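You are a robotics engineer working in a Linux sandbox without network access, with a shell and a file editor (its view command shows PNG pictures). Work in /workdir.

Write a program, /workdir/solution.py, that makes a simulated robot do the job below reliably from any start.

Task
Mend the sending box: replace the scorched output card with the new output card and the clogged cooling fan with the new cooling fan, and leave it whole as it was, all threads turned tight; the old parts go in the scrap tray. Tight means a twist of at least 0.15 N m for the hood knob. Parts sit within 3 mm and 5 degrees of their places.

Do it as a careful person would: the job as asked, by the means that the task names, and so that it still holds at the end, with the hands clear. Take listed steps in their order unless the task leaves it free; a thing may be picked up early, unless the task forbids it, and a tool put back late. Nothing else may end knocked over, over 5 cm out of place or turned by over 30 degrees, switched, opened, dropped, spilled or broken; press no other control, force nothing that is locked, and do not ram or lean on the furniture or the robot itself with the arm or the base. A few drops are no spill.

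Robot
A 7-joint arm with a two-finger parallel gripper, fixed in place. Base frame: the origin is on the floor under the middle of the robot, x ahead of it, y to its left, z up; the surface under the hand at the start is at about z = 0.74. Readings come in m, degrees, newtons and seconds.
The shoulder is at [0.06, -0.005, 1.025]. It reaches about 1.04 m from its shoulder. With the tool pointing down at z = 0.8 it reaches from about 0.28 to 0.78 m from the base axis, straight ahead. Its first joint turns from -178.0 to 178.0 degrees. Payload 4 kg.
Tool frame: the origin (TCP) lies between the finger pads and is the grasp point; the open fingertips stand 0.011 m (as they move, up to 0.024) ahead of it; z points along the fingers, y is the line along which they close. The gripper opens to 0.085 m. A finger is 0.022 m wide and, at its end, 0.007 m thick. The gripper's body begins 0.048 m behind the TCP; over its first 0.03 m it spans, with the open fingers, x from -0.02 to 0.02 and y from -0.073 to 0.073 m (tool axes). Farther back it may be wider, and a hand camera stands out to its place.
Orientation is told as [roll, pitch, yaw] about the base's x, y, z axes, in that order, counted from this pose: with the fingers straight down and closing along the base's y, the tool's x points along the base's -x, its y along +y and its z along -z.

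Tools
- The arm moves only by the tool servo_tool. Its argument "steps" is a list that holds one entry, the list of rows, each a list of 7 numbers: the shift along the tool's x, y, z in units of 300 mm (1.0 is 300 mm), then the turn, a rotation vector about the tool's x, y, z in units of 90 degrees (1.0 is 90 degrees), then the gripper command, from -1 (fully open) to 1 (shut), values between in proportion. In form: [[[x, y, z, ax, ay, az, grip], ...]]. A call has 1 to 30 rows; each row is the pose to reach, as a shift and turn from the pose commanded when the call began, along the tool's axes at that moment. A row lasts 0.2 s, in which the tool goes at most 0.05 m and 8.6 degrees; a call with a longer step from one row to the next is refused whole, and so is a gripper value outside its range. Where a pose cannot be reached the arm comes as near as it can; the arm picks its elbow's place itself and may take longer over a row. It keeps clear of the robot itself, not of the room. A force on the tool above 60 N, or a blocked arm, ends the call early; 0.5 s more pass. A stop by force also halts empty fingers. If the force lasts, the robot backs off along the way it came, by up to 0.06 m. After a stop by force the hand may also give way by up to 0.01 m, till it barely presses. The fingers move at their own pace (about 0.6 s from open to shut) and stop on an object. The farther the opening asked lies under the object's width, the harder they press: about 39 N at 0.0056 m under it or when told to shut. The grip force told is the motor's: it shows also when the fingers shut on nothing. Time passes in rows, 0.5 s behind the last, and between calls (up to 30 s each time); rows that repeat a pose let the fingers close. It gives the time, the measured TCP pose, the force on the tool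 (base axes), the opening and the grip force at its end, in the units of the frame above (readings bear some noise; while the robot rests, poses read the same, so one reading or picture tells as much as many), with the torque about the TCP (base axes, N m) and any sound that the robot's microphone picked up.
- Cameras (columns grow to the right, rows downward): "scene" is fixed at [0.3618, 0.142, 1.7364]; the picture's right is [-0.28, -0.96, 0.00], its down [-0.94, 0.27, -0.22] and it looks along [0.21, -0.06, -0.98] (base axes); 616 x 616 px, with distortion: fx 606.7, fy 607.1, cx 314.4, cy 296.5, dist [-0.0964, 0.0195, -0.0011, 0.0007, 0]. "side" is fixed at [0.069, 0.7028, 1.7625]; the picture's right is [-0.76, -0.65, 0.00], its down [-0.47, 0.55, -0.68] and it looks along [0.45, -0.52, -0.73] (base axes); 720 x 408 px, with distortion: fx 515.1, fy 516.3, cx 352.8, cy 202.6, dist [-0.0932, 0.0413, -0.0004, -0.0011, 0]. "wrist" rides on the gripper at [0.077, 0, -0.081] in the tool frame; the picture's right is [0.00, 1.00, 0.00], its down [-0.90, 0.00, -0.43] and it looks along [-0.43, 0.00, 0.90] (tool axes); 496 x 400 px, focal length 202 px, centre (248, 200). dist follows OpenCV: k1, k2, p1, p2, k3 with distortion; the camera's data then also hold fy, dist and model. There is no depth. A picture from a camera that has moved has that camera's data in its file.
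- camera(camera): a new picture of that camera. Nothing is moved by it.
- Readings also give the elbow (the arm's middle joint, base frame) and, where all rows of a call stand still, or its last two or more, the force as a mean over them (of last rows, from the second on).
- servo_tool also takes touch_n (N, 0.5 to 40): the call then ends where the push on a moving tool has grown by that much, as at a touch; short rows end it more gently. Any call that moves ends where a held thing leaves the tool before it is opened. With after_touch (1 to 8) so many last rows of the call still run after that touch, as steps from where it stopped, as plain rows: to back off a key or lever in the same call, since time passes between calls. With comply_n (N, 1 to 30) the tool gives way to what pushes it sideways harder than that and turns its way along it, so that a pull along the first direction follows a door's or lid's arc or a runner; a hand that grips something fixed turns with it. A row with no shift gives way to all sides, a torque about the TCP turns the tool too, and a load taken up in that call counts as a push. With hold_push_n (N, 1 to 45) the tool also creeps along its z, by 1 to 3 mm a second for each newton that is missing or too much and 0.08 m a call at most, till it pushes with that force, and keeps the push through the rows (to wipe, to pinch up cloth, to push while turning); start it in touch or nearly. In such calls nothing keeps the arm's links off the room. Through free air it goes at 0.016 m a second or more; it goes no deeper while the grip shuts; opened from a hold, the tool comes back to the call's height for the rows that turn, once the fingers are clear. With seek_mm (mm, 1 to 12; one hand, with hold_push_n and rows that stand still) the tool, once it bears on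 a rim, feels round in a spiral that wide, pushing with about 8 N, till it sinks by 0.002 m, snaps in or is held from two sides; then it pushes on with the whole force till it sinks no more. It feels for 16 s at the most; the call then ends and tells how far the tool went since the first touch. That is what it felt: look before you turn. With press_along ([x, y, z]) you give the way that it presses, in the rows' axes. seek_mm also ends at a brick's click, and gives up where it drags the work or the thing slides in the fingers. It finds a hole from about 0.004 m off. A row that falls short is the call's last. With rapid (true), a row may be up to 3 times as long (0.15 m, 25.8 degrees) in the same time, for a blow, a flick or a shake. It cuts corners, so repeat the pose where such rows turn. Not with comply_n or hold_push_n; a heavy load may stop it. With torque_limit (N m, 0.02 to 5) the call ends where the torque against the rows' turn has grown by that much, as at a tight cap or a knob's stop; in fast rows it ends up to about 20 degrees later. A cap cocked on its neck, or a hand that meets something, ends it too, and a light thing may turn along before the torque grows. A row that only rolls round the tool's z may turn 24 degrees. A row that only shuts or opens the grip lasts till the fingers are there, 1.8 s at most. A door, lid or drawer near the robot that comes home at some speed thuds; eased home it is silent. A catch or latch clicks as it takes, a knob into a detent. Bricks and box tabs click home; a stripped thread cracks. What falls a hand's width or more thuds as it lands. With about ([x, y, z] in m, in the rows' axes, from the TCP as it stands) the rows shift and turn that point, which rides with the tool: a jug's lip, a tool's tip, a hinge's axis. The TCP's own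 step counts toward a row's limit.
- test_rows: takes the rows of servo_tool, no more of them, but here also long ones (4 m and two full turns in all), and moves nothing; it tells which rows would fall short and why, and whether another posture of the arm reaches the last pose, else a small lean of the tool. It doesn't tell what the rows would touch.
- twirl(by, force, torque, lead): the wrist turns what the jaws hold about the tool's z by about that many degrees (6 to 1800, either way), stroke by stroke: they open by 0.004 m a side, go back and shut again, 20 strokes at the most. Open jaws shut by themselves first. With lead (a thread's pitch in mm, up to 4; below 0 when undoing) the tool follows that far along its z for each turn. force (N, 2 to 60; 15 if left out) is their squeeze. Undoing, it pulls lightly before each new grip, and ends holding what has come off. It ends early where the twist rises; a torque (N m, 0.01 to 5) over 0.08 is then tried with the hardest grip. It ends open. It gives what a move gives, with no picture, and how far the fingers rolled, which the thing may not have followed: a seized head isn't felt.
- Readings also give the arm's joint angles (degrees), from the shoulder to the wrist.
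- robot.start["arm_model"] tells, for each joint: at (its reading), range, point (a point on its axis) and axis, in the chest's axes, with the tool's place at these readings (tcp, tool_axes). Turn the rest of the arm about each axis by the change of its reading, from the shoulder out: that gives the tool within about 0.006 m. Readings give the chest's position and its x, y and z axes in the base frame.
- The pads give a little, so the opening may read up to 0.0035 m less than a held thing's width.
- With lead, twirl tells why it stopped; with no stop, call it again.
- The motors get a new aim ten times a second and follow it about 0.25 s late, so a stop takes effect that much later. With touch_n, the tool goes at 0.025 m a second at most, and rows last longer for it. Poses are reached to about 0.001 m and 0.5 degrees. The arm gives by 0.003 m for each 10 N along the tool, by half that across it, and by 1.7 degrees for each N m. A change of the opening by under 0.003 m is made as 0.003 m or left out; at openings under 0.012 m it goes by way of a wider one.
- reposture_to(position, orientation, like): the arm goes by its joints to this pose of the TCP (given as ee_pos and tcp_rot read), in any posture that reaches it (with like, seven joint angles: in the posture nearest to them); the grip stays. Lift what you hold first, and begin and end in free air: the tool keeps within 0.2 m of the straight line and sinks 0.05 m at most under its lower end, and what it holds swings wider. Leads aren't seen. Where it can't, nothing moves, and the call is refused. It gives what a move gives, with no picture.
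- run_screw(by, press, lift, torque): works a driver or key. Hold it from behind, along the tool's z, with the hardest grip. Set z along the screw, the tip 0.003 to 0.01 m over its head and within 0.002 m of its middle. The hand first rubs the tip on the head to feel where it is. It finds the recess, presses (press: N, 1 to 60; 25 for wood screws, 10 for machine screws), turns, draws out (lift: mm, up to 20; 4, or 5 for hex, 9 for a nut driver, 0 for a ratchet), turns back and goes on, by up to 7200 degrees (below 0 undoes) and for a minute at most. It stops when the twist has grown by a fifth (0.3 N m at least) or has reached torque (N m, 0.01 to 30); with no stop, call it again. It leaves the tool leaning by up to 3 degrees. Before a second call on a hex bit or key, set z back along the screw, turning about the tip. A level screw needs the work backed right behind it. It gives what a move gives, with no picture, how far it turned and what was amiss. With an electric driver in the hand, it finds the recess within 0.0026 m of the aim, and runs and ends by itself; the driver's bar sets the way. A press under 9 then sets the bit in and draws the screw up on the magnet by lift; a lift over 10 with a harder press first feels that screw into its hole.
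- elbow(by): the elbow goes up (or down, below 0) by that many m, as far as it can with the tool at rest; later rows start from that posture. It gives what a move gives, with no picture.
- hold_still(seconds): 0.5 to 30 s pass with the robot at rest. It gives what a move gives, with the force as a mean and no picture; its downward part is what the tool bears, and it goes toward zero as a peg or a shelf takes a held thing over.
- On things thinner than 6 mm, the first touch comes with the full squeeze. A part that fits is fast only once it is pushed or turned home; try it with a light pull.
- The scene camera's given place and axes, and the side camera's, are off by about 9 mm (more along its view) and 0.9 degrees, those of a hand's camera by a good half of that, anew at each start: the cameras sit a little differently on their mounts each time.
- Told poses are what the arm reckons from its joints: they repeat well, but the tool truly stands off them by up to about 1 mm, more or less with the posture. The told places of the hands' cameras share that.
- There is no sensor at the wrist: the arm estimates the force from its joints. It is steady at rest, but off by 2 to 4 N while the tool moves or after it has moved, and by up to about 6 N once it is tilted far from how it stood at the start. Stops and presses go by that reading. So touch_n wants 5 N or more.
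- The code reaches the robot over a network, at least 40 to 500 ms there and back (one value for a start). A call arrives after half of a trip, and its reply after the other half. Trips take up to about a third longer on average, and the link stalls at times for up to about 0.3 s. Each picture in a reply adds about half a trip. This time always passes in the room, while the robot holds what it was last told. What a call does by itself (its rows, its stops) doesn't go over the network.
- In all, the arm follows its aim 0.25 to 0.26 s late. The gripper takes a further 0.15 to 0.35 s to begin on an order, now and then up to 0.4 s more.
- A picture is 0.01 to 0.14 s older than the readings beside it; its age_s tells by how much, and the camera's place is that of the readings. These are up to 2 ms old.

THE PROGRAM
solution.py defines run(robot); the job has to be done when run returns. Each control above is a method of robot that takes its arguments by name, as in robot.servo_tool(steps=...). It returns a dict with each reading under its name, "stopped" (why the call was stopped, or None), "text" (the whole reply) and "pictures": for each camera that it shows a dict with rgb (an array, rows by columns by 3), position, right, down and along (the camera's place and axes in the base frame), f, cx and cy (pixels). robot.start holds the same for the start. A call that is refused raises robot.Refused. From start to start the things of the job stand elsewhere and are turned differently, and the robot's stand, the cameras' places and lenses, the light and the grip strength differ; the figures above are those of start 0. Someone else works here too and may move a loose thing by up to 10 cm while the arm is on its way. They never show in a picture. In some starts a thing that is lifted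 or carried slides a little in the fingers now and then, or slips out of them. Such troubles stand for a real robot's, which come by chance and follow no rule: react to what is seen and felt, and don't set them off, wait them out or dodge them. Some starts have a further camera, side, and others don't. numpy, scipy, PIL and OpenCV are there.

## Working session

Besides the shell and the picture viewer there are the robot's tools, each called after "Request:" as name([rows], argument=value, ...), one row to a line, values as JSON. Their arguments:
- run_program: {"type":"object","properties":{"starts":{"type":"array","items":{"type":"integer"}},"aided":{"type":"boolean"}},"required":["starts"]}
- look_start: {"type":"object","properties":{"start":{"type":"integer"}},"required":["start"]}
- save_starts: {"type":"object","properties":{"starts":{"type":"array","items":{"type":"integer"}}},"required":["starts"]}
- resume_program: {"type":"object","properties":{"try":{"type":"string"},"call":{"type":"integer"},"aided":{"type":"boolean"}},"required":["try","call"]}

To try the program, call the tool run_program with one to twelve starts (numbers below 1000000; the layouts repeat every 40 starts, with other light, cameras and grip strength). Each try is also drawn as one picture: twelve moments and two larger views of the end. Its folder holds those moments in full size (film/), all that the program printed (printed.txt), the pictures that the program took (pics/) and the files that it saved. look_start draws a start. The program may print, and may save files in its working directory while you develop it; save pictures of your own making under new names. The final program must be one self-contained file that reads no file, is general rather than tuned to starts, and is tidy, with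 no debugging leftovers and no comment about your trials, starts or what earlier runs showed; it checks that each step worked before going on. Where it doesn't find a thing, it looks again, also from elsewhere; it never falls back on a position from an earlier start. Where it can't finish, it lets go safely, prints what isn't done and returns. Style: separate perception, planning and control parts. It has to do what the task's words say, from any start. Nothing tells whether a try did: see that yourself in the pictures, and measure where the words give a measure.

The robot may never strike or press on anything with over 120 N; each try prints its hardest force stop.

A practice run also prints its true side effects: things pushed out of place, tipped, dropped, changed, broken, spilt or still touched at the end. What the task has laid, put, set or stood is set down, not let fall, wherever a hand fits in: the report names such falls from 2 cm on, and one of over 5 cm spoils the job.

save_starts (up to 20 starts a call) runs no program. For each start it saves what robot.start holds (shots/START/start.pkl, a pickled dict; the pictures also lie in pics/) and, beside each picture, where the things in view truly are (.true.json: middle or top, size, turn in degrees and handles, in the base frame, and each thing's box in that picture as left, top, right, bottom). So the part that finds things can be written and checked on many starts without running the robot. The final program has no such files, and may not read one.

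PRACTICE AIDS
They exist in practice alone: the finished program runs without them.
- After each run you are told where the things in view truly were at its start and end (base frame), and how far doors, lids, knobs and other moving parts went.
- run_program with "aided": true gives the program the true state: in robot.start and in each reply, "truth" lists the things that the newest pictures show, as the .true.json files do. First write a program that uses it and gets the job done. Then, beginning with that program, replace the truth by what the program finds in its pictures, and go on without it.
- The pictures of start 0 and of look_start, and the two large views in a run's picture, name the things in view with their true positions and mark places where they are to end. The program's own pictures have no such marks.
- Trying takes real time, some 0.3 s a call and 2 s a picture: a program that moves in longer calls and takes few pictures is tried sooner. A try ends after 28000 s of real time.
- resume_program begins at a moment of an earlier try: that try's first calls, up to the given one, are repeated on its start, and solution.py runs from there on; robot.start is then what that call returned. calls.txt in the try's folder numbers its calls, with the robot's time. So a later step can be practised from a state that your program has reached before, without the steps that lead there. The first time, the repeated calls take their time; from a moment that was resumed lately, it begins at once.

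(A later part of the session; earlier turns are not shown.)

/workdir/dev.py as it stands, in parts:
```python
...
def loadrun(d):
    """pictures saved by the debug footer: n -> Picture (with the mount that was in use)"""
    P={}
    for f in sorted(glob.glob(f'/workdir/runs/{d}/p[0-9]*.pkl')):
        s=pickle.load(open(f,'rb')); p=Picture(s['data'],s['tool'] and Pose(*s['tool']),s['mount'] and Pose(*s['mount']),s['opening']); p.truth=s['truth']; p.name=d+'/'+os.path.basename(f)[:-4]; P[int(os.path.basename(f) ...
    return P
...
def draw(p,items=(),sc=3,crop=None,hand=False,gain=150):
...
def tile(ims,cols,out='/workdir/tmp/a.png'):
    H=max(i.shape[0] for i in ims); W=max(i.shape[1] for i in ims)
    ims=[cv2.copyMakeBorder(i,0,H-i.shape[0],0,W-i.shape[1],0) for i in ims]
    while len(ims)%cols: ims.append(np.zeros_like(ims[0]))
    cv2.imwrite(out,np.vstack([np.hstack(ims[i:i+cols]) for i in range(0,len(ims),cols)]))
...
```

```bash
cd /workdir && cat src/40_planning.py src/50_control.py
```

```text
# ======================================================================
# Planning
# ======================================================================

class Reach:
    """What the arm can reach, reckoned with its elbow up."""

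    def __init__(self, start):
        model = start["arm_model"]
        shoulder, elbow, wrist, tcp = (vec(*p) for p in (*model["point"][1:6:2], model["tcp"]))
        self.shoulder = vec(*start["chest position"]) + shoulder
        self.upper, self.fore = np.linalg.norm(elbow - shoulder), np.linalg.norm(wrist - elbow)
        self.hand = np.linalg.norm(tcp - wrist)
        self.longest = self.upper + self.fore - 0.012

    def bearing(self, point):
        return heading(point - self.shoulder)

    def _to_wrist(self, tool):
        return tool.ahead(-self.hand).p - self.shoulder

    def wrist_angles(self, tool):
        """How far the wrist bends, and how far its last joint is from the middle of its range."""
        line = self._to_wrist(tool)
        span = min(np.linalg.norm(line), self.longest)
        along = (span ** 2 + self.upper ** 2 - self.fore ** 2) / (2 * span)
        upward = unit(UP - unit(line) * unit(line)[2])
        forearm = unit(line) * (span - along) - upward * np.sqrt(max(self.upper ** 2 - along ** 2, 0.0))
        return (angle_between(forearm, tool.R[:, 2]),
                angle_between(np.cross(tool.R[:, 2], forearm), tool.R[:, 1]))

    def allows(self, tool):
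        bend, roll = self.wrist_angles(tool)
        return np.linalg.norm(self._to_wrist(tool)) <= self.longest and 12 < bend < 112 and roll < 150

    def nearest(self, tool):
        """The pose itself, or drawn level toward the shoulder until it is in reach."""
        line = self._to_wrist(tool)
        excess = np.hypot(*line[:2]) - np.sqrt(max(self.longest ** 2 - line[2] ** 2, 0.01))
        return tool.shifted(-max(excess, 0.0) * unit(line * (1, 1, 0)))

    def glide(self, start, goal, step, roll=0.0):
        """Poses from start to goal, turning the way that keeps the last joint (now at roll) in range."""
        (yaw, lean), (goal_yaw, goal_lean) = yaw_and_lean(start), yaw_and_lean(goal)
        swing = wrap(goal_yaw - yaw)
        if abs(swing) > 10 or start.gap(goal)[0] > 0.05:
            middle = self.bearing(start.p) + 180
            goal_middle = middle + wrap(self.bearing(goal.p) + 180 - middle)
            swing = goal_middle + wrap(goal_yaw - goal_middle) - (middle + roll + wrap(yaw - middle - roll))
        count = int(np.ceil(max(1, start.gap(goal)[0] / step, (abs(swing) + np.linalg.norm(goal_lean - lean)) / 8)))
        return [hand_pose(start.p + (goal.p - start.p) * t, yaw + swing * t, lean + (goal_lean - lean) * t)
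                for t in np.arange(1, count + 1) / count]


class Bench:
    """The work bench and what is believed to stand on it."""

    LEAFLET_GAP, LEAFLET_SLOPE, LOOSE_HEIGHT = 0.175, 0.5, 0.072

    def __init__(self):
        self.level = BENCH_LEVEL
        self.box, self.hood, self.knob = Thing("box", BOX), Thing("hood", HOOD), Thing("hood knob", KNOB)
        self.new_card, self.old_card = Thing("new card", NEW_CARD), Thing("scorched card", OLD_CARD)
        self.new_fan, self.old_fan = Thing("new fan", NEW_FAN), Thing("clogged fan", OLD_FAN)
        self.sound_card, self.holder = Thing("sound card", NEW_CARD), Thing("spares holder", HOLDER)
        self.tray, self.puller = Thing("scrap tray", TRAY), Thing("module puller", PULLER)
        self.things = [value for value in vars(self).values() if isinstance(value, Thing)]
        self.seats = {}
        self.front = None       # frame at the box as first seen, x pointing away from the robot
        self.edges = []

    def place_box(self, pose):
        self.box.pose = pose
        for thing, seat in self.seats.items():
            thing.pose = pose @ seat

    def seat(self, thing, seat):
        self.seats[thing] = seat
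        thing.pose = self.box.pose @ seat

    def solids(self, but=()):
        return [(thing.kind.shape, thing.pose) for thing in self.things if thing.pose is not None and thing not in but]

    def on_bench(self, points, margin=0.0):
        """Which points lie inside the bench's edges and in front of the leaflet."""
        inside = self.front.to_local(points)[:, 0] < self.LEAFLET_GAP + 0.03 - margin
        for normal, offset in self.edges:
            inside &= points @ normal < offset - margin
        return inside

    def _leaflet_room(self, points):
        """Distance to the slanted plane behind the box that the hand stays in front of."""
        loose = [self.front.to_local(thing.pose.p)[0] + 0.025 for thing in self.things if thing.pose is not None]
        local = self.front.to_local(points)
        room = max([self.LEAFLET_GAP, *loose]) + self.LEAFLET_SLOPE * local[:, 2] - local[:, 0]
        return room.min() / np.hypot(1, self.LEAFLET_SLOPE)

    def room(self, points, but=()):
        """The least distance from the points to anything on the bench."""
        least = 1.0 if self.front is None else self._leaflet_room(points)
        points = points[points[:, 2] < self.level + 0.13]
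        for shape, pose in self.solids(but):
            local = pose.to_local(points)
            local = local[np.abs(local).max(axis=1) < 0.16]
            if len(local):
                least = min(least, *(part.distance(local).min() for part in shape))
        return least


def plan_route(bench, reach, start, goal, points, step, roll):
    """Poses that lead up, across and down again, with the points (tool frame) clear of everything."""
    for height in np.arange(min(start.p[2], goal.p[2]), 1.1, 0.01):
        first, last = (reach.nearest(pose.at_height(max(height, pose.p[2]))) for pose in (start, goal))
        swept = (pose.to_world(points) for pose in [first, *reach.glide(first, last, 0.008, roll)[::-1]])
        if all(at[:, 2].min() > bench.level + bench.LOOSE_HEIGHT and bench.room(at) > 0.016 for at in swept):
            break
    across = reach.glide(first, last, step, roll)
    rise = reach.glide(start, start.at_height(first.p[2]), 0.02) if first.p[2] > start.p[2] + 1e-4 else []
    sink = reach.glide(goal.at_height(last.p[2]), goal, 0.02) if last.p[2] > goal.p[2] + 1e-4 else []
    legs = [[reach.nearest(pose) for pose in leg] for leg in (rise, across, sink) if leg]
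    return [pose for leg in legs for pose in leg + leg[-1:]]


def view_poses(reach, point, swings=(-50, 50), height=0.10):
    """Tool poses from which the hand camera looks at a point from several sides."""
    return [reach.nearest(hand_pose(point + UP * height, reach.bearing(point) + 180 + swing)) for swing in swings]


def close_views(reach, thing, height):
    """Two tool poses from which the hand camera sees a thing's broad side, with a good base between."""
    centre, thinnest = thing.pose.p, thing.pose.R[:, np.argmin(thing.kind.shape[0].half)]
    swings = np.arange(-135, 136, 15)
    poses = view_poses(reach, centre, swings, height)
    lines = [unit((pose @ CAMERA_MOUNT).p - centre) for pose in poses]
    merit = [min(abs(line @ thinnest), 0.4) - 0.0005 * abs(swing) for line, swing in zip(lines, swings)]
    pairs = [(i, j) for i, j in itertools.combinations(range(len(poses)), 2) if swings[j] - swings[i] <= 120]
    best = max(pairs, key=lambda pair: sum(merit[i] for i in pair) + 0.6 * np.linalg.norm(lines[pair[0]] - lines[pair[1]]))
    return [poses[i] for i in best]


# How to move a thing: the tool's pose when it grips, the hold, and the pose that the thing is to get.
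Move = namedtuple("Move", "tool hold goal")
APPROACH = 0.045


def open_width(hold):
    return hold.width + 2 * hold.room


def grips_on(kind):
    """All the ways to grip a thing: (dislike, hold, the tool's pose in the thing's frame)."""
    for hold in kind.holds:
        for side, lean, (rank, depth) in itertools.product((-90, 90), hold.leans, enumerate(hold.depths)):
            tool = hand_pose((0, 0, hold.pivot), hold.across + side, lean_toward(hold.across + 90, lean))
            yield hold.cost + 6 * rank, hold, tool.ahead(depth - fingertip_lead(hold.width))


def hand_fits(bench, reach, thing, tool, hold):
    """Whether the hand can come to this pose, close or open there, and lift."""
    if not (reach.allows(tool) and reach.allows(tool.raised(0.025))):
        return False
    for opening, back in ((hold.width, 0.0), (open_width(hold), 0.0), (open_width(hold), 0.02),
                          (open_width(hold), APPROACH)):
        points = tool.ahead(-back).to_world(hand_points(round(1000 * opening)))
        if points[:, 2].min() < bench.level + 0.0008 or bench.room(points, [thing]) < 0.002:
            return False
    return True


def plan_move(bench, reach, thing, goals):
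    """The best way to take a thing to one of the goals, each a (dislike, pose); None if there is none."""
    options = []
    for (cost, hold, grip), symmetry in itertools.product(grips_on(thing.kind), thing.kind.turns):
        pose = thing.pose @ Pose(R=symmetry)
        pick = pose @ grip
        pick_lean = angle_between(pick.R[:, 2], -UP)
        for goal_cost, goal in goals if pick_lean < 62 else ():
            place = goal @ grip
            place_lean = angle_between(place.R[:, 2], -UP)
            if place_lean < 62:
                dislike = cost + goal_cost + (pick_lean + place_lean) / 2 + 0.1 * abs(pose.tilt - thing.pose.tilt)
                dislike += 0.02 * abs(wrap(yaw_and_lean(pick)[0] - reach.bearing(pick.p) - 180))
                options.append((dislike, pick, place, hold, goal, pose))
    fits = functools.lru_cache(maxsize=None)(lambda tool, hold: hand_fits(bench, reach, thing, tool, hold))
    for _, pick, place, hold, goal, pose in sorted(options, key=lambda option: option[0]):
        if fits(pick, hold) and fits(place, hold):
            thing.pose = pose
            return Move(pick, hold, goal)
    return None


def free_places(bench, reach, thing, pictures, wish, yaws):
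    """Goals on bare bench for a thing to stand on, the nearest to the wished point first."""
    shape, height = thing.kind.shape, thing.kind.rests[0].height
    half = shape[0].half[:2] + 0.004
    foot = vec(*[(x, y, 0) for x in np.linspace(-half[0], half[0], 9) for y in np.linspace(-half[1], half[1], 9)])
    poses = [standing(p, yaw) for p in disc(wish, 0.3, 0.0125) for yaw in yaws
             if 0.33 < np.hypot(*(p - reach.shoulder)[:2]) < 0.66]
    feet = np.array([pose.to_world(foot) for pose in poses])
    points = feet.reshape(-1, 3)
    cost = 300 * np.linalg.norm(feet.mean(axis=1) - wish, axis=1)
    cost += 600 * (1 - plain_bench(pictures, points)).reshape(len(poses), -1).mean(axis=1)
    cost += 2000 * (~bench.on_bench(points)).reshape(len(poses), -1).mean(axis=1)
    for other in bench.things:
        if other.pose is not None and other is not thing:
            local = other.pose.to_local(points * (1, 1, 0) + UP * other.pose.p[2])
            gap = np.min([part.distance(local * (1, 1, 0) + UP * part.centre[2]) for part in other.kind.shape], axis=0)
            gap = gap.reshape(len(poses), -1).min(axis=1)
            wanted = 0.014 if other is bench.tray and thing is bench.hood else 0.045
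            cost += 60 * ramp(gap, wanted, 0.008) + 1000 * (gap < 0.008)
    return [(cost[i], poses[i].raised(height)) for i in np.argsort(cost)[:12] if cost[i] < 400]


def tray_places(bench, thing):
    """Goals in the scrap tray, away from its walls and from what lies in it."""
    others = [other.pose.p for other in (bench.old_card, bench.old_fan)
              if other is not thing and other.pose is not None]
    goals = []
    for x, side, yaw in itertools.product((-0.04, 0.04), (-1, 1), (0, 180)):
        if thing is bench.old_card:
            pose = Pose((x, side * 0.012, 0), turn([side * 25, 0, 0]) @ about_z(90 + yaw))
        else:
            pose = Pose((x, 0, 0), about_z(90 + yaw))
        pose = bench.tray.pose @ pose.raised(TRAY_FLOOR - corners_of(thing.kind.shape, pose)[:, 2].min())
        crowding = sum(100 * ramp(np.linalg.norm((pose.p - other)[:2]), 0.08, 0.03) for other in others)
        goals.append((crowding, pose))
    return goals


# ======================================================================
# Control
# ======================================================================

class Arm:
    """Moves the tool by poses in the base frame and watches over what it holds."""

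    GIVE = 0.0003       # m that the arm yields for each N along the tool

    def __init__(self, robot):
        self.robot = robot
        self.mount = CAMERA_MOUNT
        self.opening = robot.start["width"]
        self.holding = None     # width of the held thing
        self._read(robot.start)
        self._forget_aim()
        self._camera_bias = told_eye(robot.start["pictures"]["wrist"]).p - (self.pose @ CAMERA_MOUNT).p

    def _read(self, reply):
        self.reply = reply
        self.pose = Pose(reply["ee_pos"],
                         Rotation.from_euler("xyz", reply["tcp_rot"], degrees=True).as_matrix() @ FINGERS_DOWN)
        self.force = vec(*reply["ft_force"])
        self.stopped = reply["stopped"] or ""
        if self.holding and ("left the tool" in self.stopped or reply["width"] < self.holding - 0.0055):
            self.holding = None
            self._forget_aim()
            raise Dropped("the held thing slipped out of the fingers")

    def _forget_aim(self):
        """Rows count from the commanded pose, which is not told: start to estimate it anew."""
        self.aim, self._readings = self.pose, 0

    def _refine_aim(self):
        self._readings += 1
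        gain = max(1 / self._readings, 0.12)
        self.aim = Pose(self.aim.p + gain * (self.pose.p - self.aim.p),
                        turn(gain * rotvec(self.pose.R @ self.aim.R.T)) @ self.aim.R)

    @property
    def roll(self):
        return self.reply["joint angles"][6]

    def heard(self, sound):
        return any(line.startswith("heard") and sound in line for line in self.reply["text"].splitlines())

    def follow(self, poses, **options):
        """Go through the poses, one a row. Returns False if the robot stopped on the way."""
        grip = float(np.clip(1 - 2 * self.opening / FULL_OPENING, -1, 1))
        while poses:
            steps = [self.aim.inverse() @ pose for pose in poses[:30]]
            steps = steps[:1] + list(itertools.takewhile(lambda step: np.linalg.norm(rotvec(step.R)) < 165, steps[1:]))
            rows = [[*map(float, step.p / 0.3), *map(float, rotvec(step.R) / 90), grip] for step in steps]
            start, self.aim, poses = self.aim, poses[len(rows) - 1], poses[len(rows):]
            self._read(self.robot.servo_tool(steps=[rows], **options))
            if self.stopped:
                line = unit(self.aim.p - start.p)
                self.aim = self.aim.shifted(line * (line @ (self.pose.p - self.aim.p)))
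                if "touch_n" not in options or self.aim.gap(self.pose)[0] > 0.003:
                    self._forget_aim()
                return False
        return True

    def travel(self, poses):
        """Go through poses in free air and come to rest at the last."""
        if not self.follow([*poses, poses[-1]]):
            raise Trouble("the arm was stopped: " + self.stopped)
        distance, angle = self.pose.gap(self.aim)
        if distance > 0.004 or angle > 2:
            self._forget_aim()
            raise Trouble("the arm fell short of its goal")
        self._refine_aim()

    def line_to(self, goal, step):
        start = self.aim
        distance, angle = start.gap(goal)
        count = int(np.ceil(max(1, distance / step, angle / 4)))
        swing = rotvec(goal.R @ start.R.T)
        return [Pose(start.p + (goal.p - start.p) * t, turn(swing * t) @ start.R) for t in np.arange(1, count + 1) / count]

    def move(self, goal, step=0.01):
        self.travel(self.line_to(goal, step))

    def feel(self, goal, step=0.002, force=6):
        """Move straight toward the goal until something is touched. Returns whether it was."""
        return not self.follow(self.line_to(goal, step), touch_n=force)

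    def set_opening(self, opening):
        self.opening, self.holding = opening, None
        self.follow([self.aim] * 2)

    def close_on(self, width):
        """Shut the fingers. Returns whether they stopped on something of that width."""
        self.set_opening(0.0)
        if -0.004 < self.reply["width"] - width < 0.003:
            self.holding = width
        return self.holding is not None

    def twirl(self, **options):
        self.holding = None
        self._read(self.robot.twirl(**options))
        self._forget_aim()
        self.opening = 0.0 if self.reply["grip_force"] > 5 else self.reply["width"]

    def look(self, camera="wrist"):
        data = self.robot.camera(camera=camera)["pictures"][camera]
        if camera != "wrist":
            return Picture(data)
        tool = told_eye(data).shifted(-self._camera_bias) @ CAMERA_MOUNT.inverse()
        return Picture(data, tool, self.mount, self.reply["width"])
```

```bash
cd /workdir && cat src/60_job.py
```

```text
# ======================================================================
# The job
# ======================================================================

def believable(sighting):
    return sighting is not None and sighting.score > 0.4 and sighting.support > 0.55


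def nearest_alike(pose, former, turns):
    """Of the poses that look the same, the one that is turned least from the former."""
    return min((pose @ Pose(R=symmetry) for symmetry in turns), key=lambda other: other.gap(former)[1])


class Hand:
    """Looks for things, takes them and sets them down."""

    def __init__(self, robot):
        self.arm, self.reach, self.bench = Arm(robot), Reach(robot.start), Bench()
        self.thing = None       # what is held
        self.held = None        # its pose in the tool frame
        self.hold = None
        self.views = []         # close pictures of what was last looked for

    # ---- moving about

    def go(self, goal, opening=None):
        """Take the tool to a pose by a route that is clear of everything."""
        arm, step = self.arm, 0.04
        openings = {int(np.clip(round(1000 * width), 0, 85)) for width in (arm.reply["width"], opening) if width}
        points = np.vstack([hand_points(width)[::2] for width in openings or [0]])
        if self.thing:
            load = np.vstack([part.skin(0.006) for part in self.thing.kind.shape])
            points, step = np.vstack([points, self.held.to_world(load)]), 0.025
        elif opening is not None:
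            arm.opening = opening
        arm.travel(plan_route(self.bench, self.reach, arm.aim, goal, points, step, arm.roll))

    def look_from(self, poses):
        pictures = []
        if self.arm.aim.gap(poses[-1])[1] < self.arm.aim.gap(poses[0])[1]:
            poses = poses[::-1]
        for pose in poses:
            self.go(pose, FULL_OPENING)
            pictures.append(self.arm.look())
        return pictures

    def overview(self, shift=(0.0, 0.0)):
        """Pictures of the whole work area from high up."""
        front = self.bench.front
        stations = ((-0.13, 0.17, 150), (-0.07, 0.02, 215), (-0.13, -0.20, 160))
        return self.look_from([self.reach.nearest(hand_pose(front.to_world((x + shift[0], y + shift[1], 0.27)),
                                                            front.yaw + yaw)) for x, y, yaw in stations])

    # ---- finding things

    def covers(self, thing):
        """Known things that may hide this one or be taken for it."""
        bench = self.bench
        others = [bench.hood, bench.box, bench.sound_card, bench.new_card, bench.new_fan, bench.old_card, bench.old_fan]
        return [(other.kind.shape, other.pose) for other in others if other is not thing and other.pose is not None]

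    def seek(self, thing, pictures, centre, radius, rests=None):
        supports = disc(centre * (1, 1, 0) + UP * self.bench.level, radius, thing.kind.grain)
        return search(thing.kind, pictures, supports[self.bench.on_bench(supports)], self.covers(thing), rests)

    def measure_box(self, pictures):
        """Bring the box's pose up to date. Returns whether it was near where it was believed."""
        bench = self.bench
        closed = bench.hood in bench.seats
        shape = BOX_SHAPE
        covers = [(thing.kind.shape, thing.pose) for thing in bench.seats]
        if closed:
            shape, covers = [part for part in CLOSED_SHAPE if part.colour != "yellow" or bench.knob in bench.seats], []
        if self.thing:
            covers.append((self.thing.kind.shape, pictures[-1].tool @ self.held))
        fit = fit_pose(pictures, shape, bench.box.pose, (3, 3, 0.3, 0.1, 0.1, 2), (8, 4, 2, 2), covers)
        if fit.support > 0.6:
            bench.place_box(standing(fit.pose.p * (1, 1, 0) + UP * bench.level, fit.pose.yaw))
        return fit.support > 0.6

    def find_box(self):
        """Look for the box where it was, and round about if it has been moved."""
        bench = self.bench
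        for height in (0.17, 0.26):
            pictures = self.look_from(view_poses(self.reach, bench.box.pose.p, height=height))
            if self.measure_box(pictures):
                return pictures
            kind = CLOSED_BOX if bench.hood in bench.seats else BOX
            sighting = search(kind, pictures, disc(bench.box.pose.p, 0.15, kind.grain))
            if believable(sighting):
                bench.place_box(nearest_alike(sighting.pose, bench.box.pose, HALF_TURNS if kind is CLOSED_BOX else [UPRIGHT]))
                if self.measure_box(pictures):
                    return pictures
        raise Trouble("the box is not to be seen")

    def find(self, thing):
        """Look closely at a loose thing; if it is not where it was believed, look all over."""
        for shift in ((0, 0), (0.05, 0.07), (-0.04, -0.07), None):
            for _ in range(2):
                if thing.pose is None:
                    break
                former = thing.pose
                height = 0.15 if thing in (self.bench.hood, self.bench.tray) else 0.10
                pictures = self.look_from(close_views(self.reach, thing, height))
                sighting, self.views = self.seek(thing, pictures, former.p, 0.12), pictures
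                thing.pose = nearest_alike(sighting.pose, former, thing.kind.turns) if believable(sighting) else None
                if thing is self.bench.hood and thing.pose is not None:
                    thing.pose = nearest_alike(thing.pose, former, HALF_TURNS)
                if thing.pose is not None and thing.pose.gap(former)[0] < 0.04:
                    return self.note_holder(thing)
            if shift is not None:
                sighting = self.seek(thing, self.overview(shift), self.bench.front.p, 0.5)
                thing.pose = sighting and sighting.pose
        raise GiveUp(f"the {thing.name} is not to be found")

    def note_holder(self, thing):
        if thing is self.bench.new_card and thing.pose is not None and thing.pose.tilt < 15:
            self.bench.holder.pose = standing(thing.pose.p * (1, 1, 0) + UP * self.bench.level, thing.pose.yaw)

    def confirm(self, thing):
        """One more look from where the hand is. Returns how far the thing is from where it was believed."""
        former, picture = thing.pose, self.arm.look()
        if thing in self.bench.seats:
            seen = self.measure_box([picture])
            thing.pose = nearest_alike(thing.pose, former, thing.kind.turns)
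        else:
            rest = min(thing.kind.rests, key=lambda rest: abs(abs(rest.axes[2, 2]) - abs(former.R[2, 2])))
            alone, jointly = (fit_pose(pictures, rest.shape, former, (1, 1, 0.3, 0.1, 0.1, 1), (3, 2, 2),
                                       backdrops=self.covers(thing)) for pictures in ([picture], [*self.views, picture]))
            seen = alone.support > 0.5 or alone.count < 8
            thing.pose = jointly.pose if seen else former
        if not seen:
            raise Trouble(f"the {thing.name} is no longer where it was")
        return thing.pose @ former.inverse()

    # ---- taking and setting down

    def reach_for(self, thing, goals):
        """Bring the open fingers round a thing, such that it can be taken to one of the goals."""
        arm = self.arm
        move = plan_move(self.bench, self.reach, thing, goals)
        if move is None:
            raise Trouble(f"there is no way to grip the {thing.name}")
        self.go(self.reach.nearest(move.tool.ahead(-APPROACH)), open_width(move.hold))
        tool = self.confirm(thing) @ move.tool
        arm.move(self.reach.nearest(tool.ahead(-0.03)))
        if arm.feel(tool, step=0.004, force=8) and arm.pose.gap(tool)[0] > 0.002:
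            arm.move(self.reach.nearest(tool.ahead(-APPROACH)))
            raise Trouble(f"the fingers met something on their way to the {thing.name}")
        arm.move(tool)
        return move

    def take(self, thing, goals):
        """Grip a thing. Returns the goal that the grip was chosen for."""
        arm = self.arm
        move = self.reach_for(thing, goals)
        if not arm.close_on(move.hold.width):
            self.let_go(move.hold)
            raise Trouble(f"the fingers did not close on the {thing.name}")
        self.adopt(thing, move.hold, arm.pose.inverse() @ thing.pose)
        return move.goal

    def adopt(self, thing, hold, held):
        """Count a thing as held; the pads have centred it and squared it to the closing line."""
        closing = held.R @ toward(hold.across)
        square = turn(np.degrees(np.cross(closing, vec(0, np.sign(closing[1]), 0))))
        self.thing, self.hold, self.held = thing, hold, Pose(held.p * (1, 0, 1), square @ held.R)
        self.bench.seats.pop(thing, None)
        thing.pose = None

    def lift(self, height, step=0.004):
        self.arm.travel([self.reach.nearest(pose) for pose in self.arm.line_to(self.arm.aim.raised(height), step)])

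    def look_in_hand(self, picture):
        colour = self.thing.kind.shape[0].colour
        alike = [([part for part in shape if part.colour == colour], pose) for shape, pose in self.covers(self.thing)]
        fit = pose_in_hand(self.thing.kind, picture, self.held, alike)
        if fit.support > 0.5:
            self.held = fit.pose
        return fit

    def tool_for(self, pose):
        """The tool's pose that puts the held thing at this pose."""
        return pose @ self.held.inverse()

    def let_go(self, hold=None):
        """Open the fingers and draw them off."""
        arm = self.arm
        arm.set_opening(open_width(hold or self.hold))
        if self.thing:
            self.thing.pose, self.thing = arm.pose @ self.held, None
        arm.travel([self.reach.nearest(pose) for pose in arm.line_to(arm.aim.ahead(-APPROACH), 0.008)])

    def set_down(self, goal):
        """Lower the held thing until it bears on what is under the goal, and let go."""
        arm = self.arm
        self.go(self.tool_for(goal.raised(0.022)))
        if not arm.feel(self.tool_for(goal.raised(-0.014))):
            self.lift(0.03)
            raise Trouble(f"nothing bears the {self.thing.name} where it was to go")
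        self.let_go()

    def note_drop(self):
        """Take the dropped thing to lie somewhere under the hand."""
        if self.thing:
            pose = self.arm.pose @ self.held
            self.thing.pose, self.thing = pose.at_height(self.bench.level + self.thing.kind.rests[0].height), None


class Job:
    """The steps of the repair. Each may be begun again after a Trouble."""

    TIGHT = 0.3     # N m

    def __init__(self, robot):
        self.robot, self.hand = robot, Hand(robot)
        self.arm, self.reach, self.bench = self.hand.arm, self.hand.reach, self.hand.bench
        self.overview, self.slot, self.goal = [], None, None
        bench = self.bench
        self.steps = [("find the box", self.find_box),
                      ("find the tray and the spare parts", self.find_parts),
                      ("take off the hood knob", self.take_off_knob),
                      ("take off the hood", self.take_off_hood),
                      ("tell the scorched card from the sound one", self.inspect_inside),
                      ("put the scorched card in the scrap tray", lambda: self.scrap(bench.old_card)),
                      ("fit the new card", self.fit_card),
                      ("put the clogged fan in the scrap tray", lambda: self.scrap(bench.old_fan)),
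                      ("fit the new fan", self.fit_fan),
                      ("put the hood back", self.fit_hood),
                      ("screw the hood knob on tight", self.fit_knob)]

    def work(self):
        while self.steps:
            name, step = self.steps[0]
            for _ in range(6):
                try:
                    step()
                    break
                except Trouble as trouble:
                    print(f"{name}: {trouble}")
                    if isinstance(trouble, Dropped):
                        self.hand.note_drop()
            else:
                raise GiveUp(f"could not {name}")
            self.steps.pop(0)

    def finish(self):
        """Set down what is still held and draw the hand clear."""
        hand, arm = self.hand, self.arm
        if hand.thing:
            hand.set_down(self.parking(hand.thing)[0][1])
        hand.go(self.reach.nearest(arm.aim.at_height(self.bench.level + 0.28)), FULL_OPENING)

    # ---- looking round

    def find_box(self):
        hand, bench = self.hand, self.bench
        area = disc(vec(0.55, 0.0, bench.level), 0.55, CLOSED_BOX.grain)
        doubt = (8, 8, 8, 1, 1, 6)
        sighting = None
        for camera in sorted(self.robot.start["pictures"]):
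            if not believable(sighting):
                sighting = search(CLOSED_BOX, [self.arm.look(camera)], area, doubt=doubt)
        if not believable(sighting):
            bearing = wrap(self.reach.bearing(self.arm.pose.p) + 30, 120)
            hand.go(hand_pose(self.reach.shoulder + 0.4 * toward(bearing) + UP * 0.05, bearing + 180), FULL_OPENING)
            raise Trouble("the box is not in sight")
        bench.box.pose = None
        centre = sighting.pose.p * (1, 1, 0) + UP * bench.level
        bearing = self.reach.bearing(centre)
        swings = (-120, -40, 40, 120) if self.arm.roll < 0 else (120, 40, -40, -120)
        poses = view_poses(self.reach, centre, swings, 0.18)
        poses += [hand_pose(centre + UP * 0.17, bearing + 180 + swings[-1] * 0.75, lean_toward(bearing + side, 24))
                  for side in (-75, 75)]
        pictures = [hand.look_from([self.reach.nearest(pose)])[0] for pose in poses]
        sighting = search(CLOSED_BOX, pictures[:1], disc(centre, 0.14, CLOSED_BOX.grain), doubt=doubt)
        if not believable(sighting):
            raise Trouble("the box is not where it seemed to be")
        self.arm.mount, fit = calibrate(pictures, standing(sighting.pose.p * (1, 1, 0) + UP * bench.level, sighting.pose.yaw))
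        if fit.support < 0.75:
            raise Trouble("the views of the box do not agree")
        bench.level = fit.pose.p[2]
        bench.front = standing(fit.pose.p, bearing + wrap(fit.pose.yaw - bearing, 180))
        bench.place_box(bench.front)
        bench.seat(bench.hood, HOOD_SEAT)
        bench.seat(bench.knob, KNOB_SEAT)
        self.overview = pictures[:4]

    def find_parts(self):
        hand, bench = self.hand, self.bench
        self.overview += hand.overview()
        edges = [bench_edge(self.overview, bench.front.p, bench.front.yaw + side + np.arange(-3, 4)) for side in (90, 180)]
        bench.edges = [edge for edge in edges if edge]
        for thing in (bench.tray, bench.puller, bench.new_card, bench.new_fan):
            sighting = hand.seek(thing, self.overview, bench.front.p, 0.42, thing.kind.rests[:1])
            thing.pose = sighting.pose if sighting and sighting.score > 0.4 else None
            hand.note_holder(thing)
        for thing in (bench.tray, bench.new_card, bench.new_fan):
            if thing.pose is None:
                hand.find(thing)

    def parking(self, thing):
        """Free places for a thing: the hood in front of the tray, others in front of the box."""
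        bench, front = self.bench, self.bench.front
        wish, yaws = front.to_world((-0.15, -0.06, 0)), (front.yaw, front.yaw + 180)
        if thing is bench.hood:
            wish = bench.tray.pose.p - 0.16 * front.R[:, 0]
        places = free_places(bench, self.reach, thing, self.overview, wish, yaws)
        if not places:
            raise GiveUp(f"there is no free place for the {thing.name}")
        return places

    def locate(self, thing):
        if thing in self.bench.seats:
            self.hand.find_box()
        else:
            self.hand.find(thing)

    # ---- opening the box

    def take_off_knob(self):
        hand, arm, knob = self.hand, self.arm, self.bench.knob
        if knob in self.bench.seats:
            move = hand.reach_for(knob, [(0, knob.pose)])
            for _ in range(8):
                arm.twirl(by=-1800, lead=-1.0)
                if arm.stopped:
                    break
            if "still held" not in arm.stopped:
                hand.let_go(move.hold)
                raise Trouble("the knob has not come off: " + arm.stopped)
            arm.close_on(move.hold.width)
            hand.adopt(knob, move.hold, move.tool.inverse() @ knob.pose)
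            hand.lift(0.025)
        elif hand.thing is None:
            hand.find(knob)
            hand.take(knob, self.parking(knob))
            hand.lift(0.02)
        hand.look_in_hand(arm.look())
        goal = self.parking(knob)[0][1]
        hand.set_down(hand_pose(goal.p, self.bench.front.yaw + 180) @ Pose(R=hand.held.R))

    def take_off_hood(self):
        hand, hood = self.hand, self.bench.hood
        if hand.thing is None:
            self.locate(hood)
            self.goal = hand.take(hood, self.parking(hood))
            hand.lift(0.03)
            hand.lift(0.075, 0.012)
        hand.set_down(self.goal)

    def inspect_inside(self):
        hand, bench = self.hand, self.bench
        pictures = hand.look_from(view_poses(self.reach, bench.box.pose.to_world((0.03, 0, 0)), (-25, 25), 0.15))
        sighting = search(BOX, pictures, disc(bench.box.pose.p, 0.12, BOX.grain))
        if not believable(sighting):
            raise Trouble("the open box is not to be seen")
        if sighting.pose.gap(bench.box.pose)[1] > 90:
            bench.hood.pose = bench.hood.pose @ Pose(R=about_z(180))
        bench.place_box(standing(sighting.pose.p * (1, 1, 0) + UP * bench.level, sighting.pose.yaw))
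        blueness = [card_blueness(pictures, bench.box.pose @ slot) for slot in CARD_SLOTS]
        if not abs(blueness[0] - blueness[1]) > 0.2:
            raise Trouble("the two cards look alike")
        self.slot, other = (CARD_SLOTS[i] for i in np.argsort(blueness))
        for thing, seat in ((bench.old_card, self.slot), (bench.sound_card, other), (bench.old_fan, FAN_SOCKET)):
            bench.seat(thing, seat)

    # ---- swapping the parts

    def scrap(self, thing):
        hand, bench = self.hand, self.bench
        if hand.thing is None:
            hand.find(bench.tray)
            self.locate(thing)
            self.goal = hand.take(thing, tray_places(bench, thing))
            hand.lift(0.025, 0.002)
        hand.set_down(self.goal)

    def fetch(self, thing, seat):
        """Take a thing and bring it over its seat. Returns the seat, turned as suits the grip."""
        hand, bench = self.hand, self.bench
        if hand.thing is None:
            hand.find(thing)
            turns = HALF_TURNS if thing is not bench.hood else [UPRIGHT]
            goal = hand.take(thing, [(0, bench.box.pose @ seat @ Pose(R=turned)) for turned in turns])
            self.goal = bench.box.pose.inverse() @ goal
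            hand.lift(0.028)
        return self.goal

    def line_up(self, seat, heights):
        """Bring the held thing over its seat, lower and lower, with a look at each height."""
        hand, arm, bench = self.hand, self.arm, self.bench
        for height in heights:
            tool = hand.tool_for((bench.box.pose @ seat).raised(height))
            if arm.aim.gap(tool)[0] < 0.04:
                arm.move(tool, 0.006)
            else:
                hand.go(tool)
            picture = arm.look()
            hand.look_in_hand(picture)
            if not hand.measure_box([picture]):
                raise Trouble("the box is not where it was")
        arm.move(hand.tool_for((bench.box.pose @ seat).raised(height)), 0.004)

    def height_over(self, seat):
        return (self.arm.pose @ self.hand.held).p[2] - (self.bench.box.pose @ seat).p[2]

    def fit_card(self):
        hand, arm, bench = self.hand, self.arm, self.bench
        seat = self.fetch(bench.new_card, self.slot)
        self.line_up(seat, (0.04, 0.012))
        arm.feel(hand.tool_for((bench.box.pose @ seat).raised(-0.002)), 0.001)
        for _ in range(14):
            arm.follow([arm.aim.raised(-0.002)] * 2)
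            if arm.heard("snap") or arm.force[2] > 45:
                break
        if not arm.heard("snap"):
            arm.move(hand.tool_for((bench.box.pose @ seat).raised(0.015)), 0.003)
            raise Trouble("the card did not snap in")
        arm.follow([arm.aim.raised(arm.GIVE * max(arm.force[2] - 4, 0))] * 2)
        hand.let_go()
        bench.seat(bench.new_card, seat)

    def fit_fan(self):
        hand, arm, bench = self.hand, self.arm, self.bench
        seat = self.fetch(bench.new_fan, FAN_SOCKET)
        self.line_up(seat, (0.05, 0.02))
        arm.feel(hand.tool_for((bench.box.pose @ seat).raised(-0.008)))
        if self.height_over(seat) > 0.005:
            arm.move(hand.tool_for((bench.box.pose @ seat).raised(0.025)), 0.003)
            raise Trouble("the fan did not go into its socket")
        hand.let_go()
        bench.seat(bench.new_fan, seat)

    # ---- closing the box

    def fit_hood(self):
        hand, arm, bench = self.hand, self.arm, self.bench
        if hand.thing is None:
            hand.find_box()
        seat = self.fetch(bench.hood, HOOD_SEAT)
        hand.go(hand.tool_for((bench.box.pose @ seat).raised(0.10)))
        hand.look_in_hand(arm.look())
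        arm.move(hand.tool_for((bench.box.pose @ seat).raised(0.10)))
        arm.move(hand.tool_for((bench.box.pose @ seat).raised(0.032)), 0.008)
        arm.feel(hand.tool_for((bench.box.pose @ seat).raised(-0.008)), force=8)
        if self.height_over(seat) > 0.003:
            arm.move(hand.tool_for((bench.box.pose @ seat).raised(0.10)), 0.008)
            raise Trouble("the hood did not go down over the post")
        hand.let_go()
        bench.seat(bench.hood, seat)

    def fit_knob(self):
        hand, arm, bench = self.hand, self.arm, self.bench
        seat = self.fetch(bench.knob, KNOB_SEAT)
        self.line_up(seat, (0.03, 0.014))
        arm.feel(hand.tool_for((bench.box.pose @ seat).raised(0.0)), 0.001)
        hand.thing = None
        bench.seat(bench.knob, seat)
        tight = 0
        for _ in range(8):
            arm.twirl(by=1800, lead=1.0, torque=self.TIGHT)
            tight += "rose to the torque" in arm.stopped
            if tight == 2:
                break
        hand.let_go()
        if not tight:
            raise GiveUp("the knob did not become tight")


def run(robot):
    job = Job(robot)
    try:
        job.work()
    except (GiveUp, robot.Refused) as reason:
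        print(f"Giving up: {reason}. Not done: " + "; ".join(name for name, _ in job.steps) + ".")
    else:
        print("The box is mended.")
    try:
        job.finish()
    except (GiveUp, Trouble, robot.Refused) as reason:
        print(f"Could not draw the hand clear: {reason}.")
```

```bash
cd /workdir && cat tmp/dbg.py dev.py build.sh tmp/ed.py tmp/x_common.py tmp/x_drop.py tmp/lg.sh; ls runs; nproc; free -g
```

```text
# ---------------- debug footer (development only) ----------------
import pickle as _pickle, builtins as _b, time as _time, traceback as _tb, sys as _sys
_f = open('log.txt', 'a')
np.set_printoptions(precision=2, suppress=True, linewidth=200)
def _log(*a): _b.print(*a, file=_f, flush=True)
def print(*a): _log('PRINT', *a); _b.print('[c%d]' % _S['calls'], *a)
_S = {'calls': 0, 'pics': 0, 'job': None, 'truth': None}
def _where():
    f = _sys._getframe(2); names = []
    while f and f.f_code.co_name not in ('work', 'run', '_run'):
        if f.f_code.co_name not in ('follow', 'travel', '<lambda>', '<listcomp>', 'call', 'wrapped', 'look'): names.append(f.f_code.co_name)
        f = f.f_back
    return '>'.join(names[::-1])
class _Proxy:
    def __init__(s, r): s._r = r; s.start = dict(r.start); s.Refused = r.Refused
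    def __getattr__(s, name):
        fn = getattr(s._r, name)
        def call(**kw):
            o = fn(**kw); _S['calls'] += 1
            if o.get('truth'): _S['truth'] = o['truth']
            if name == 'camera':
                _S['pics'] += 1
                _log('c%d PIC %d %s' % (_S['calls'], _S['pics'], _where()))
            elif 'ee_pos' in o:
                extra = [l for l in o['text'].split('\n') if not l.startswith(('chest', 'elbow', 'joint', 'time_s', 'ee_pos', 'tcp_rot', 'ft_force', 'torque', 'width', 'grip_force', 'mean force'))]
                q = o['joint angles']; extra = [l.replace('the force on the tool changed by as much as was asked', 'TOUCH').split('; the commanded')[0] for l in extra]
                _log('c%d t%.0f' % (_S['calls'], o['time_s']), _where(), o['ee_pos'], o['tcp_rot'], 'F', o['ft_force'], 'w', o['width'], o['grip_force'], 'q', q[2], q[5], q[6], ' | '.join(extra)[:170])
            return o
        return call
def _P(p): return 'None' if p is None else '%s y%.1f t%.1f' % ((p.p * 1e3).round(1), p.yaw, p.tilt)
def _wrap(name, show):
    fn = globals()[name]
    def wrapped(*a, **k):
        t = _time.time(); r = fn(*a, **k); _log('   ', name, show(r, *a), '%.1fs' % (_time.time() - t)); return r
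    globals()[name] = wrapped
def _kind(k): return [n for n, v in globals().items() if v is k and n.isupper()][0]
_wrap('search', lambda r, k, *a: _kind(k) + (' None' if r is None else ' %s score %.2f supp %.2f' % (_P(r.pose), r.score, r.support)))
_wrap('calibrate', lambda r, *a: '%s supp %.2f' % (r[1].x, r[1].support))
_wrap('pose_in_hand', lambda r, k, p, h, *a: '%s %s moved %s rot %s supp %.2f n %d spread %s' % (_kind(k), (r.pose.p * 1e3).round(1), (r.pose.p - h.p) * 1e3, rotvec(r.pose.R @ h.R.T), r.support, r.count, r.spread[[0, 2, 4]]))
_wrap('plan_move', lambda r, b, re, t, *a: t.name + (' None' if r is None else ' across %d yaw %.0f lean %s goal %s' % (r.hold.across, *yaw_and_lean(r.tool), _P(r.goal))))
_wrap('bench_edge', lambda r, p, c, *a: 'None' if r is None else '%.0f at %.3f' % (heading(r[0]), r[1] - r[0] @ c))
_wrap('card_blueness', lambda r, *a: '%.2f' % r)
_fit_pose = fit_pose
def fit_pose(*a, **k):
    r = _fit_pose(*a, **k); who = _sys._getframe(1).f_code.co_name
    if who != 'search': _log('    fit', who, _P(r.pose), 'x', r.x, 'supp %.2f n %d' % (r.support, r.count))
    return r
_pic_init = Picture.__init__
def _picture_init(self, data, tool=None, mount=None, opening=None):
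    _pic_init(self, data, tool, mount, opening); t = lambda p: p and (p.p, p.R); self._data = dict(data)
    _pickle.dump({'data': dict(data), 'tool': t(tool), 'mount': t(mount), 'opening': opening, 'truth': _S['truth']}, open('p%03d.pkl' % _S['pics'], 'wb'))
Picture.__init__ = _picture_init
_init = Job.__init__
def _job_init(self, robot): _S['job'] = self; _init(self, robot)
Job.__init__ = _job_init
def _t(p): return p and (p.p, p.R)
def _state(job):
    b, h = job.bench, job.hand; N = {id(v): k for k, v in vars(b).items() if isinstance(v, Thing)}
    return dict(start=job.robot.start, mount=_t(job.arm.mount), level=b.level, front=_t(b.front), edges=b.edges, steps=len(job.steps), opening=job.arm.opening,
                poses={k: _t(getattr(b, k).pose) for k in N.values()}, seats={N[id(t)]: _t(p) for t, p in b.seats.items()},
                slot=job.slot and CARD_SLOTS.index(job.slot), overview=[(p._data, _t(p.tool), p.opening) for p in job.overview])
def _restore(job, s, now):
    b = job.bench; P = lambda t: t and Pose(*t)
    job.arm.mount, b.level, b.front, b.edges, job.arm.opening = P(s['mount']), s['level'], P(s['front']), s['edges'], s['opening']
    for k, t in s['poses'].items(): getattr(b, k).pose = P(t)
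    b.seats = {getattr(b, k): P(t) for k, t in s['seats'].items()}
    job.slot = None if s['slot'] is None else CARD_SLOTS[s['slot']]
    job.overview = [Picture(d, P(t), job.arm.mount, o) for d, t, o in s['overview']]
    job.steps = job.steps[-s['steps']:]
    if 'ee_pos' not in now: now = job.robot.hold_still(seconds=0.5)
    job.arm._read(now); job.arm._forget_aim()
class _Steps(list):
    def pop(s, i):
        r = list.pop(s, i); _log('=== done', r[0], 'c%d' % _S['calls'])
        _pickle.dump(_state(_S['job']), open('state_c%d.pkl' % _S['calls'], 'wb')); return r
_RESUME = None; _HOOK = None
_work = Job.work
def _job_work(self):
    if _RESUME: _restore(self, _S['state'], _S['now'])
    self.steps = _Steps(self.steps)
    if _HOOK: return _HOOK(self)
    _work(self)
Job.work = _job_work
_run = run
def run(robot):
    proxy = _Proxy(robot)
    if _RESUME:
        _S['state'] = _pickle.load(open(_RESUME, 'rb')); _S['now'] = robot.start; proxy.start = _S['state']['start']
    try: _run(proxy)
    except Exception: _log(_tb.format_exc()); _b.print(_tb.format_exc()[-700:])
import glob,pickle,json,sys,os,time
for f in sorted(glob.glob('/workdir/src/*.py')): exec(compile(open(f).read(),f,'exec'))
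def loadold(f,mount=CAMERA_MOUNT):
    s=pickle.load(open(f,'rb')); cam='scene' if 'dist' in s['pic'] else 'wrist'
    p=Picture(s['pic']) if cam=='scene' else Picture(s['pic'],Pose(s['p'],told_eye(s['pic']).R@CAMERA_MOUNT.R.T),mount,s['width']); p.truth=s.get('truth'); p.name='/'.join(f.split('/')[-2:])[:-4]
    return p
def load012(s):
    c=pickle.load(open('/workdir/tmp/cal.pkl','rb'))[s]; m=CAMERA_MOUNT@Pose(c[0][:3]/1e3,turn(c[0][3:]))
    return {os.path.basename(f)[:-4]:loadold(f,m) for f in sorted(glob.glob(f'/workdir/runs/012_start{s}/*.pkl'))},Pose(*c[1:])
def loadrun(d):
    """pictures saved by the debug footer: n -> Picture (with the mount that was in use)"""
    P={}
    for f in sorted(glob.glob(f'/workdir/runs/{d}/p[0-9]*.pkl')):
        s=pickle.load(open(f,'rb')); p=Picture(s['data'],s['tool'] and Pose(*s['tool']),s['mount'] and Pose(*s['mount']),s['opening']); p.truth=s['truth']; p.name=d+'/'+os.path.basename(f)[:-4]; P[int(os.path.basename(f)[1:4])]=p
    return P
def tr(p,name,near=None):
    c=[x for x in p.truth if x['name']==name and 'centre' in x]
    if near is not None and c: return min(c,key=lambda x:np.linalg.norm(x['centre']-near))
    return c[0] if c else None
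def draw(p,items=(),sc=3,crop=None,hand=False,gain=150):
    im=np.clip(p.rgb[:,:,::-1]*gain,0,255).astype(np.uint8)
    im=cv2.resize(im,None,fx=sc,fy=sc,interpolation=cv2.INTER_CUBIC)
    for shape,pose in items:
        pts,px,n,f=outline_points(p,shape,pose)
        if len(px):
            off,st=edge_offsets(p,px,n,f,2)
            for q,o,s in zip(px,off,st): cv2.circle(im,tuple(np.round(((q+0.5)*sc-0.5)*16).astype(int)),14,(0,255,0) if abs(o)<1 and s>0.025 else (0,0,255),-1,cv2.LINE_AA,4)
    if hand:
        for part in hand_shape(p.opening)[1:]:
            E=p.project(p.tool.to_world(part.points))[part.ends][part.rim(p.tool.to_local(p.eye.p))]
            for u,v in E: cv2.line(im,tuple(((u+.5)*sc).astype(int)),tuple(((v+.5)*sc).astype(int)),(255,255,0),1)
    if crop is not None: x0,y0,x1,y1=crop; im=im[int(y0*sc):int(y1*sc),int(x0*sc):int(x1*sc)]
    im=np.ascontiguousarray(im); cv2.putText(im,getattr(p,'name',''),(4,14),0,0.45,(0,255,255),1)
    return im
def around(p,pt,w=60,h=55):
    c=np.clip(p.project(pt),(w,h),p.size-(w,h)); return (c[0]-w,c[1]-h,c[0]+w,c[1]+h)
def tile(ims,cols,out='/workdir/tmp/a.png'):
    H=max(i.shape[0] for i in ims); W=max(i.shape[1] for i in ims)
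    ims=[cv2.copyMakeBorder(i,0,H-i.shape[0],0,W-i.shape[1],0) for i in ims]
    while len(ims)%cols: ims.append(np.zeros_like(ims[0]))
    cv2.imwrite(out,np.vstack([np.hstack(ims[i:i+cols]) for i in range(0,len(ims),cols)]))
np.set_printoptions(precision=3,suppress=True,linewidth=160)
#!/bin/sh
# ./build.sh [dbg [extra files]] -> solution.py
cd /workdir; cat src/*.py > solution.py
if [ "$1" = dbg ]; then shift; cat tmp/dbg.py "$@" >> solution.py; fi
python3 -m py_compile solution.py && wc -l solution.py
def sub(f,a,b):
    f='/workdir/'+f; s=open(f).read(); assert s.count(a)==1,(f,s.count(a),a[:80]); open(f,'w').write(s.replace(a,b))
def _res(*a): _b.print(*a, file=open('res.txt','a'), flush=True)
def _truth(name, near):
    c=[x for x in _S['truth'] if x['name']==name and 'centre' in x]
    x=min(c,key=lambda x:np.linalg.norm(vec(*x['centre'])-near)) if c else None
    return x and (x['centre'],x.get('yaw'),x.get('tilt'))
def _above(job, seat, off, h, rot=(0,0,0)):
    B=job.bench.box.pose
    return job.hand.tool_for(B @ seat.nudged([off[0],off[1],h*1e3,*rot]))
def _rel(job, seat):
    return (job.bench.box.pose.to_local((job.arm.pose @ job.hand.held).p)-seat.p)*1e3
def _HOOK(job):
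    hand,arm,bench=job.hand,job.arm,job.bench
    for thing,at in zip((bench.old_card,bench.old_fan,bench.new_card,bench.new_fan),_AT):
        try:
            job.locate(thing)
            hand.take(thing,[(0,thing.pose.raised(0.0))]); hand.lift(0.025,0.003)
            p=bench.box.pose.to_world((at[0],at[1],0.105))
            hand.go(hand.tool_for(standing(p,at[2])).raised(0.0))
            arm.holding=None; arm.opening=0.085; arm.follow([arm.aim.shifted(vec(0,-0.004*i,0)) for i in range(1,4)]); hand.thing=None
        except Trouble as t: _res(thing.name,t); hand.thing=None; arm.holding=None; continue
        p[2]=0.76
        for pose in view_poses(job.reach,p,(-110,-35,35,110),0.15):
            hand.go(pose,0.085); arm.look()
        _res(thing.name,_S['pics']-3,[ (x['name'],bench.box.pose.to_local(x['centre']).round(3),x.get('yaw'),x.get('tilt')) for x in _S['truth'] if 'centre' in x and np.linalg.norm(x['centre']-p)<0.09 and ('card' in x['name'] or 'fan' in x['name'])])
#!/bin/sh
# tmp/lg.sh rundir from to : log lines between call numbers
awk -v a=$2 -v b=$3 '/^c[0-9]+ /{n=substr($1,2)+0} n>=a && n<=b' /workdir/runs/$1/log.txt | grep -v "look_from>go\|PIC.*look_from" | sed 's/ q [-0-9. ]* \([a-z]\)/ \1/; s/ q [-0-9. ]*$//' | cut -c1-${4:-200}
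003_start0
004_start0
005_start0
006_start0
007_start0
008_start0
009_start0
010_start0
011_start0
012_start1
012_start11
012_start12
012_start9
013_start9
014_start0
014_start1
015_start0
015_start1
016_start1
016_start2
016_start3
016_start5
017_start5
018_start5
019_start5
020_start2
021_start5
022_start5
023_start2
2
               total        used        free      shared  buff/cache   available
Mem:               3           0           3           0           0           3
Swap:              0           0           0
```

```bash
cd /workdir && cat > tmp/v1.py <<'E'
from dev import *
ims=[]
for d in ('022_start5','023_start2'):
    P=loadrun(d)
    for n in (4,11,18,25):
        for k in (n+1,):
            if k in P: ims.append(draw(P[k],sc=1))
tile(ims,4)
E
PYTHONPATH=. python3 tmp/v1.py; cat runs/022_start5/res.txt runs/023_start2/res.txt | cut -c1-600
```

```text
scorched card 4 [('output card', array([0.03, 0.05, 0.04]), -89.0, 0), ('clogged cooling fan', array([-0.  , -0.06,  0.04]), -89.0, 0)]
clogged fan 11 [('scorched output card', array([-0.12,  0.1 ,  0.  ]), -165.0, 84), ('clogged cooling fan', array([-0.11, -0.03,  0.01]), -31.0, 90)]
new card 18 [('output card', array([0.03, 0.05, 0.04]), -89.0, 0), ('output card', array([0.01, 0.01, 0.04]), 51.0, 90)]
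new fan 25 [('output card', array([0.03, 0.05, 0.04]), -89.0, 0), ('output card', array([0.01, 0.01, 0.04]), 51.0, 90)]
scorched card 4 [('scorched output card', array([-0.13, -0.01,  0.01]), -68.0, 84)]
clogged fan 11 [('output card', array([0.03, 0.04, 0.04]), -90.0, 0), ('clogged cooling fan', array([-0.06, -0.04,  0.02]), -175.0, 127)]
new card 18 [('output card', array([-0.13,  0.1 ,  0.01]), 120.0, 84)]
new fan 25 []Traceback (most recent call last):
  File "/workdir/tmp/v1.py", line 1, in <module>
    from dev import *
  File "/workdir/dev.py", line 2, in <module>
    for f in sorted(glob.glob('/workdir/src/*.py')): exec(compile(open(f).read(),f,'exec'))
                                                     ~~~~^^^^^^^^^^^^^^^^^^^^^^^^^^^^^^^^^^
  File "/workdir/src/00_head.py", line 10, in <module>
    import cv2
ModuleNotFoundError: No module named 'cv2'
```

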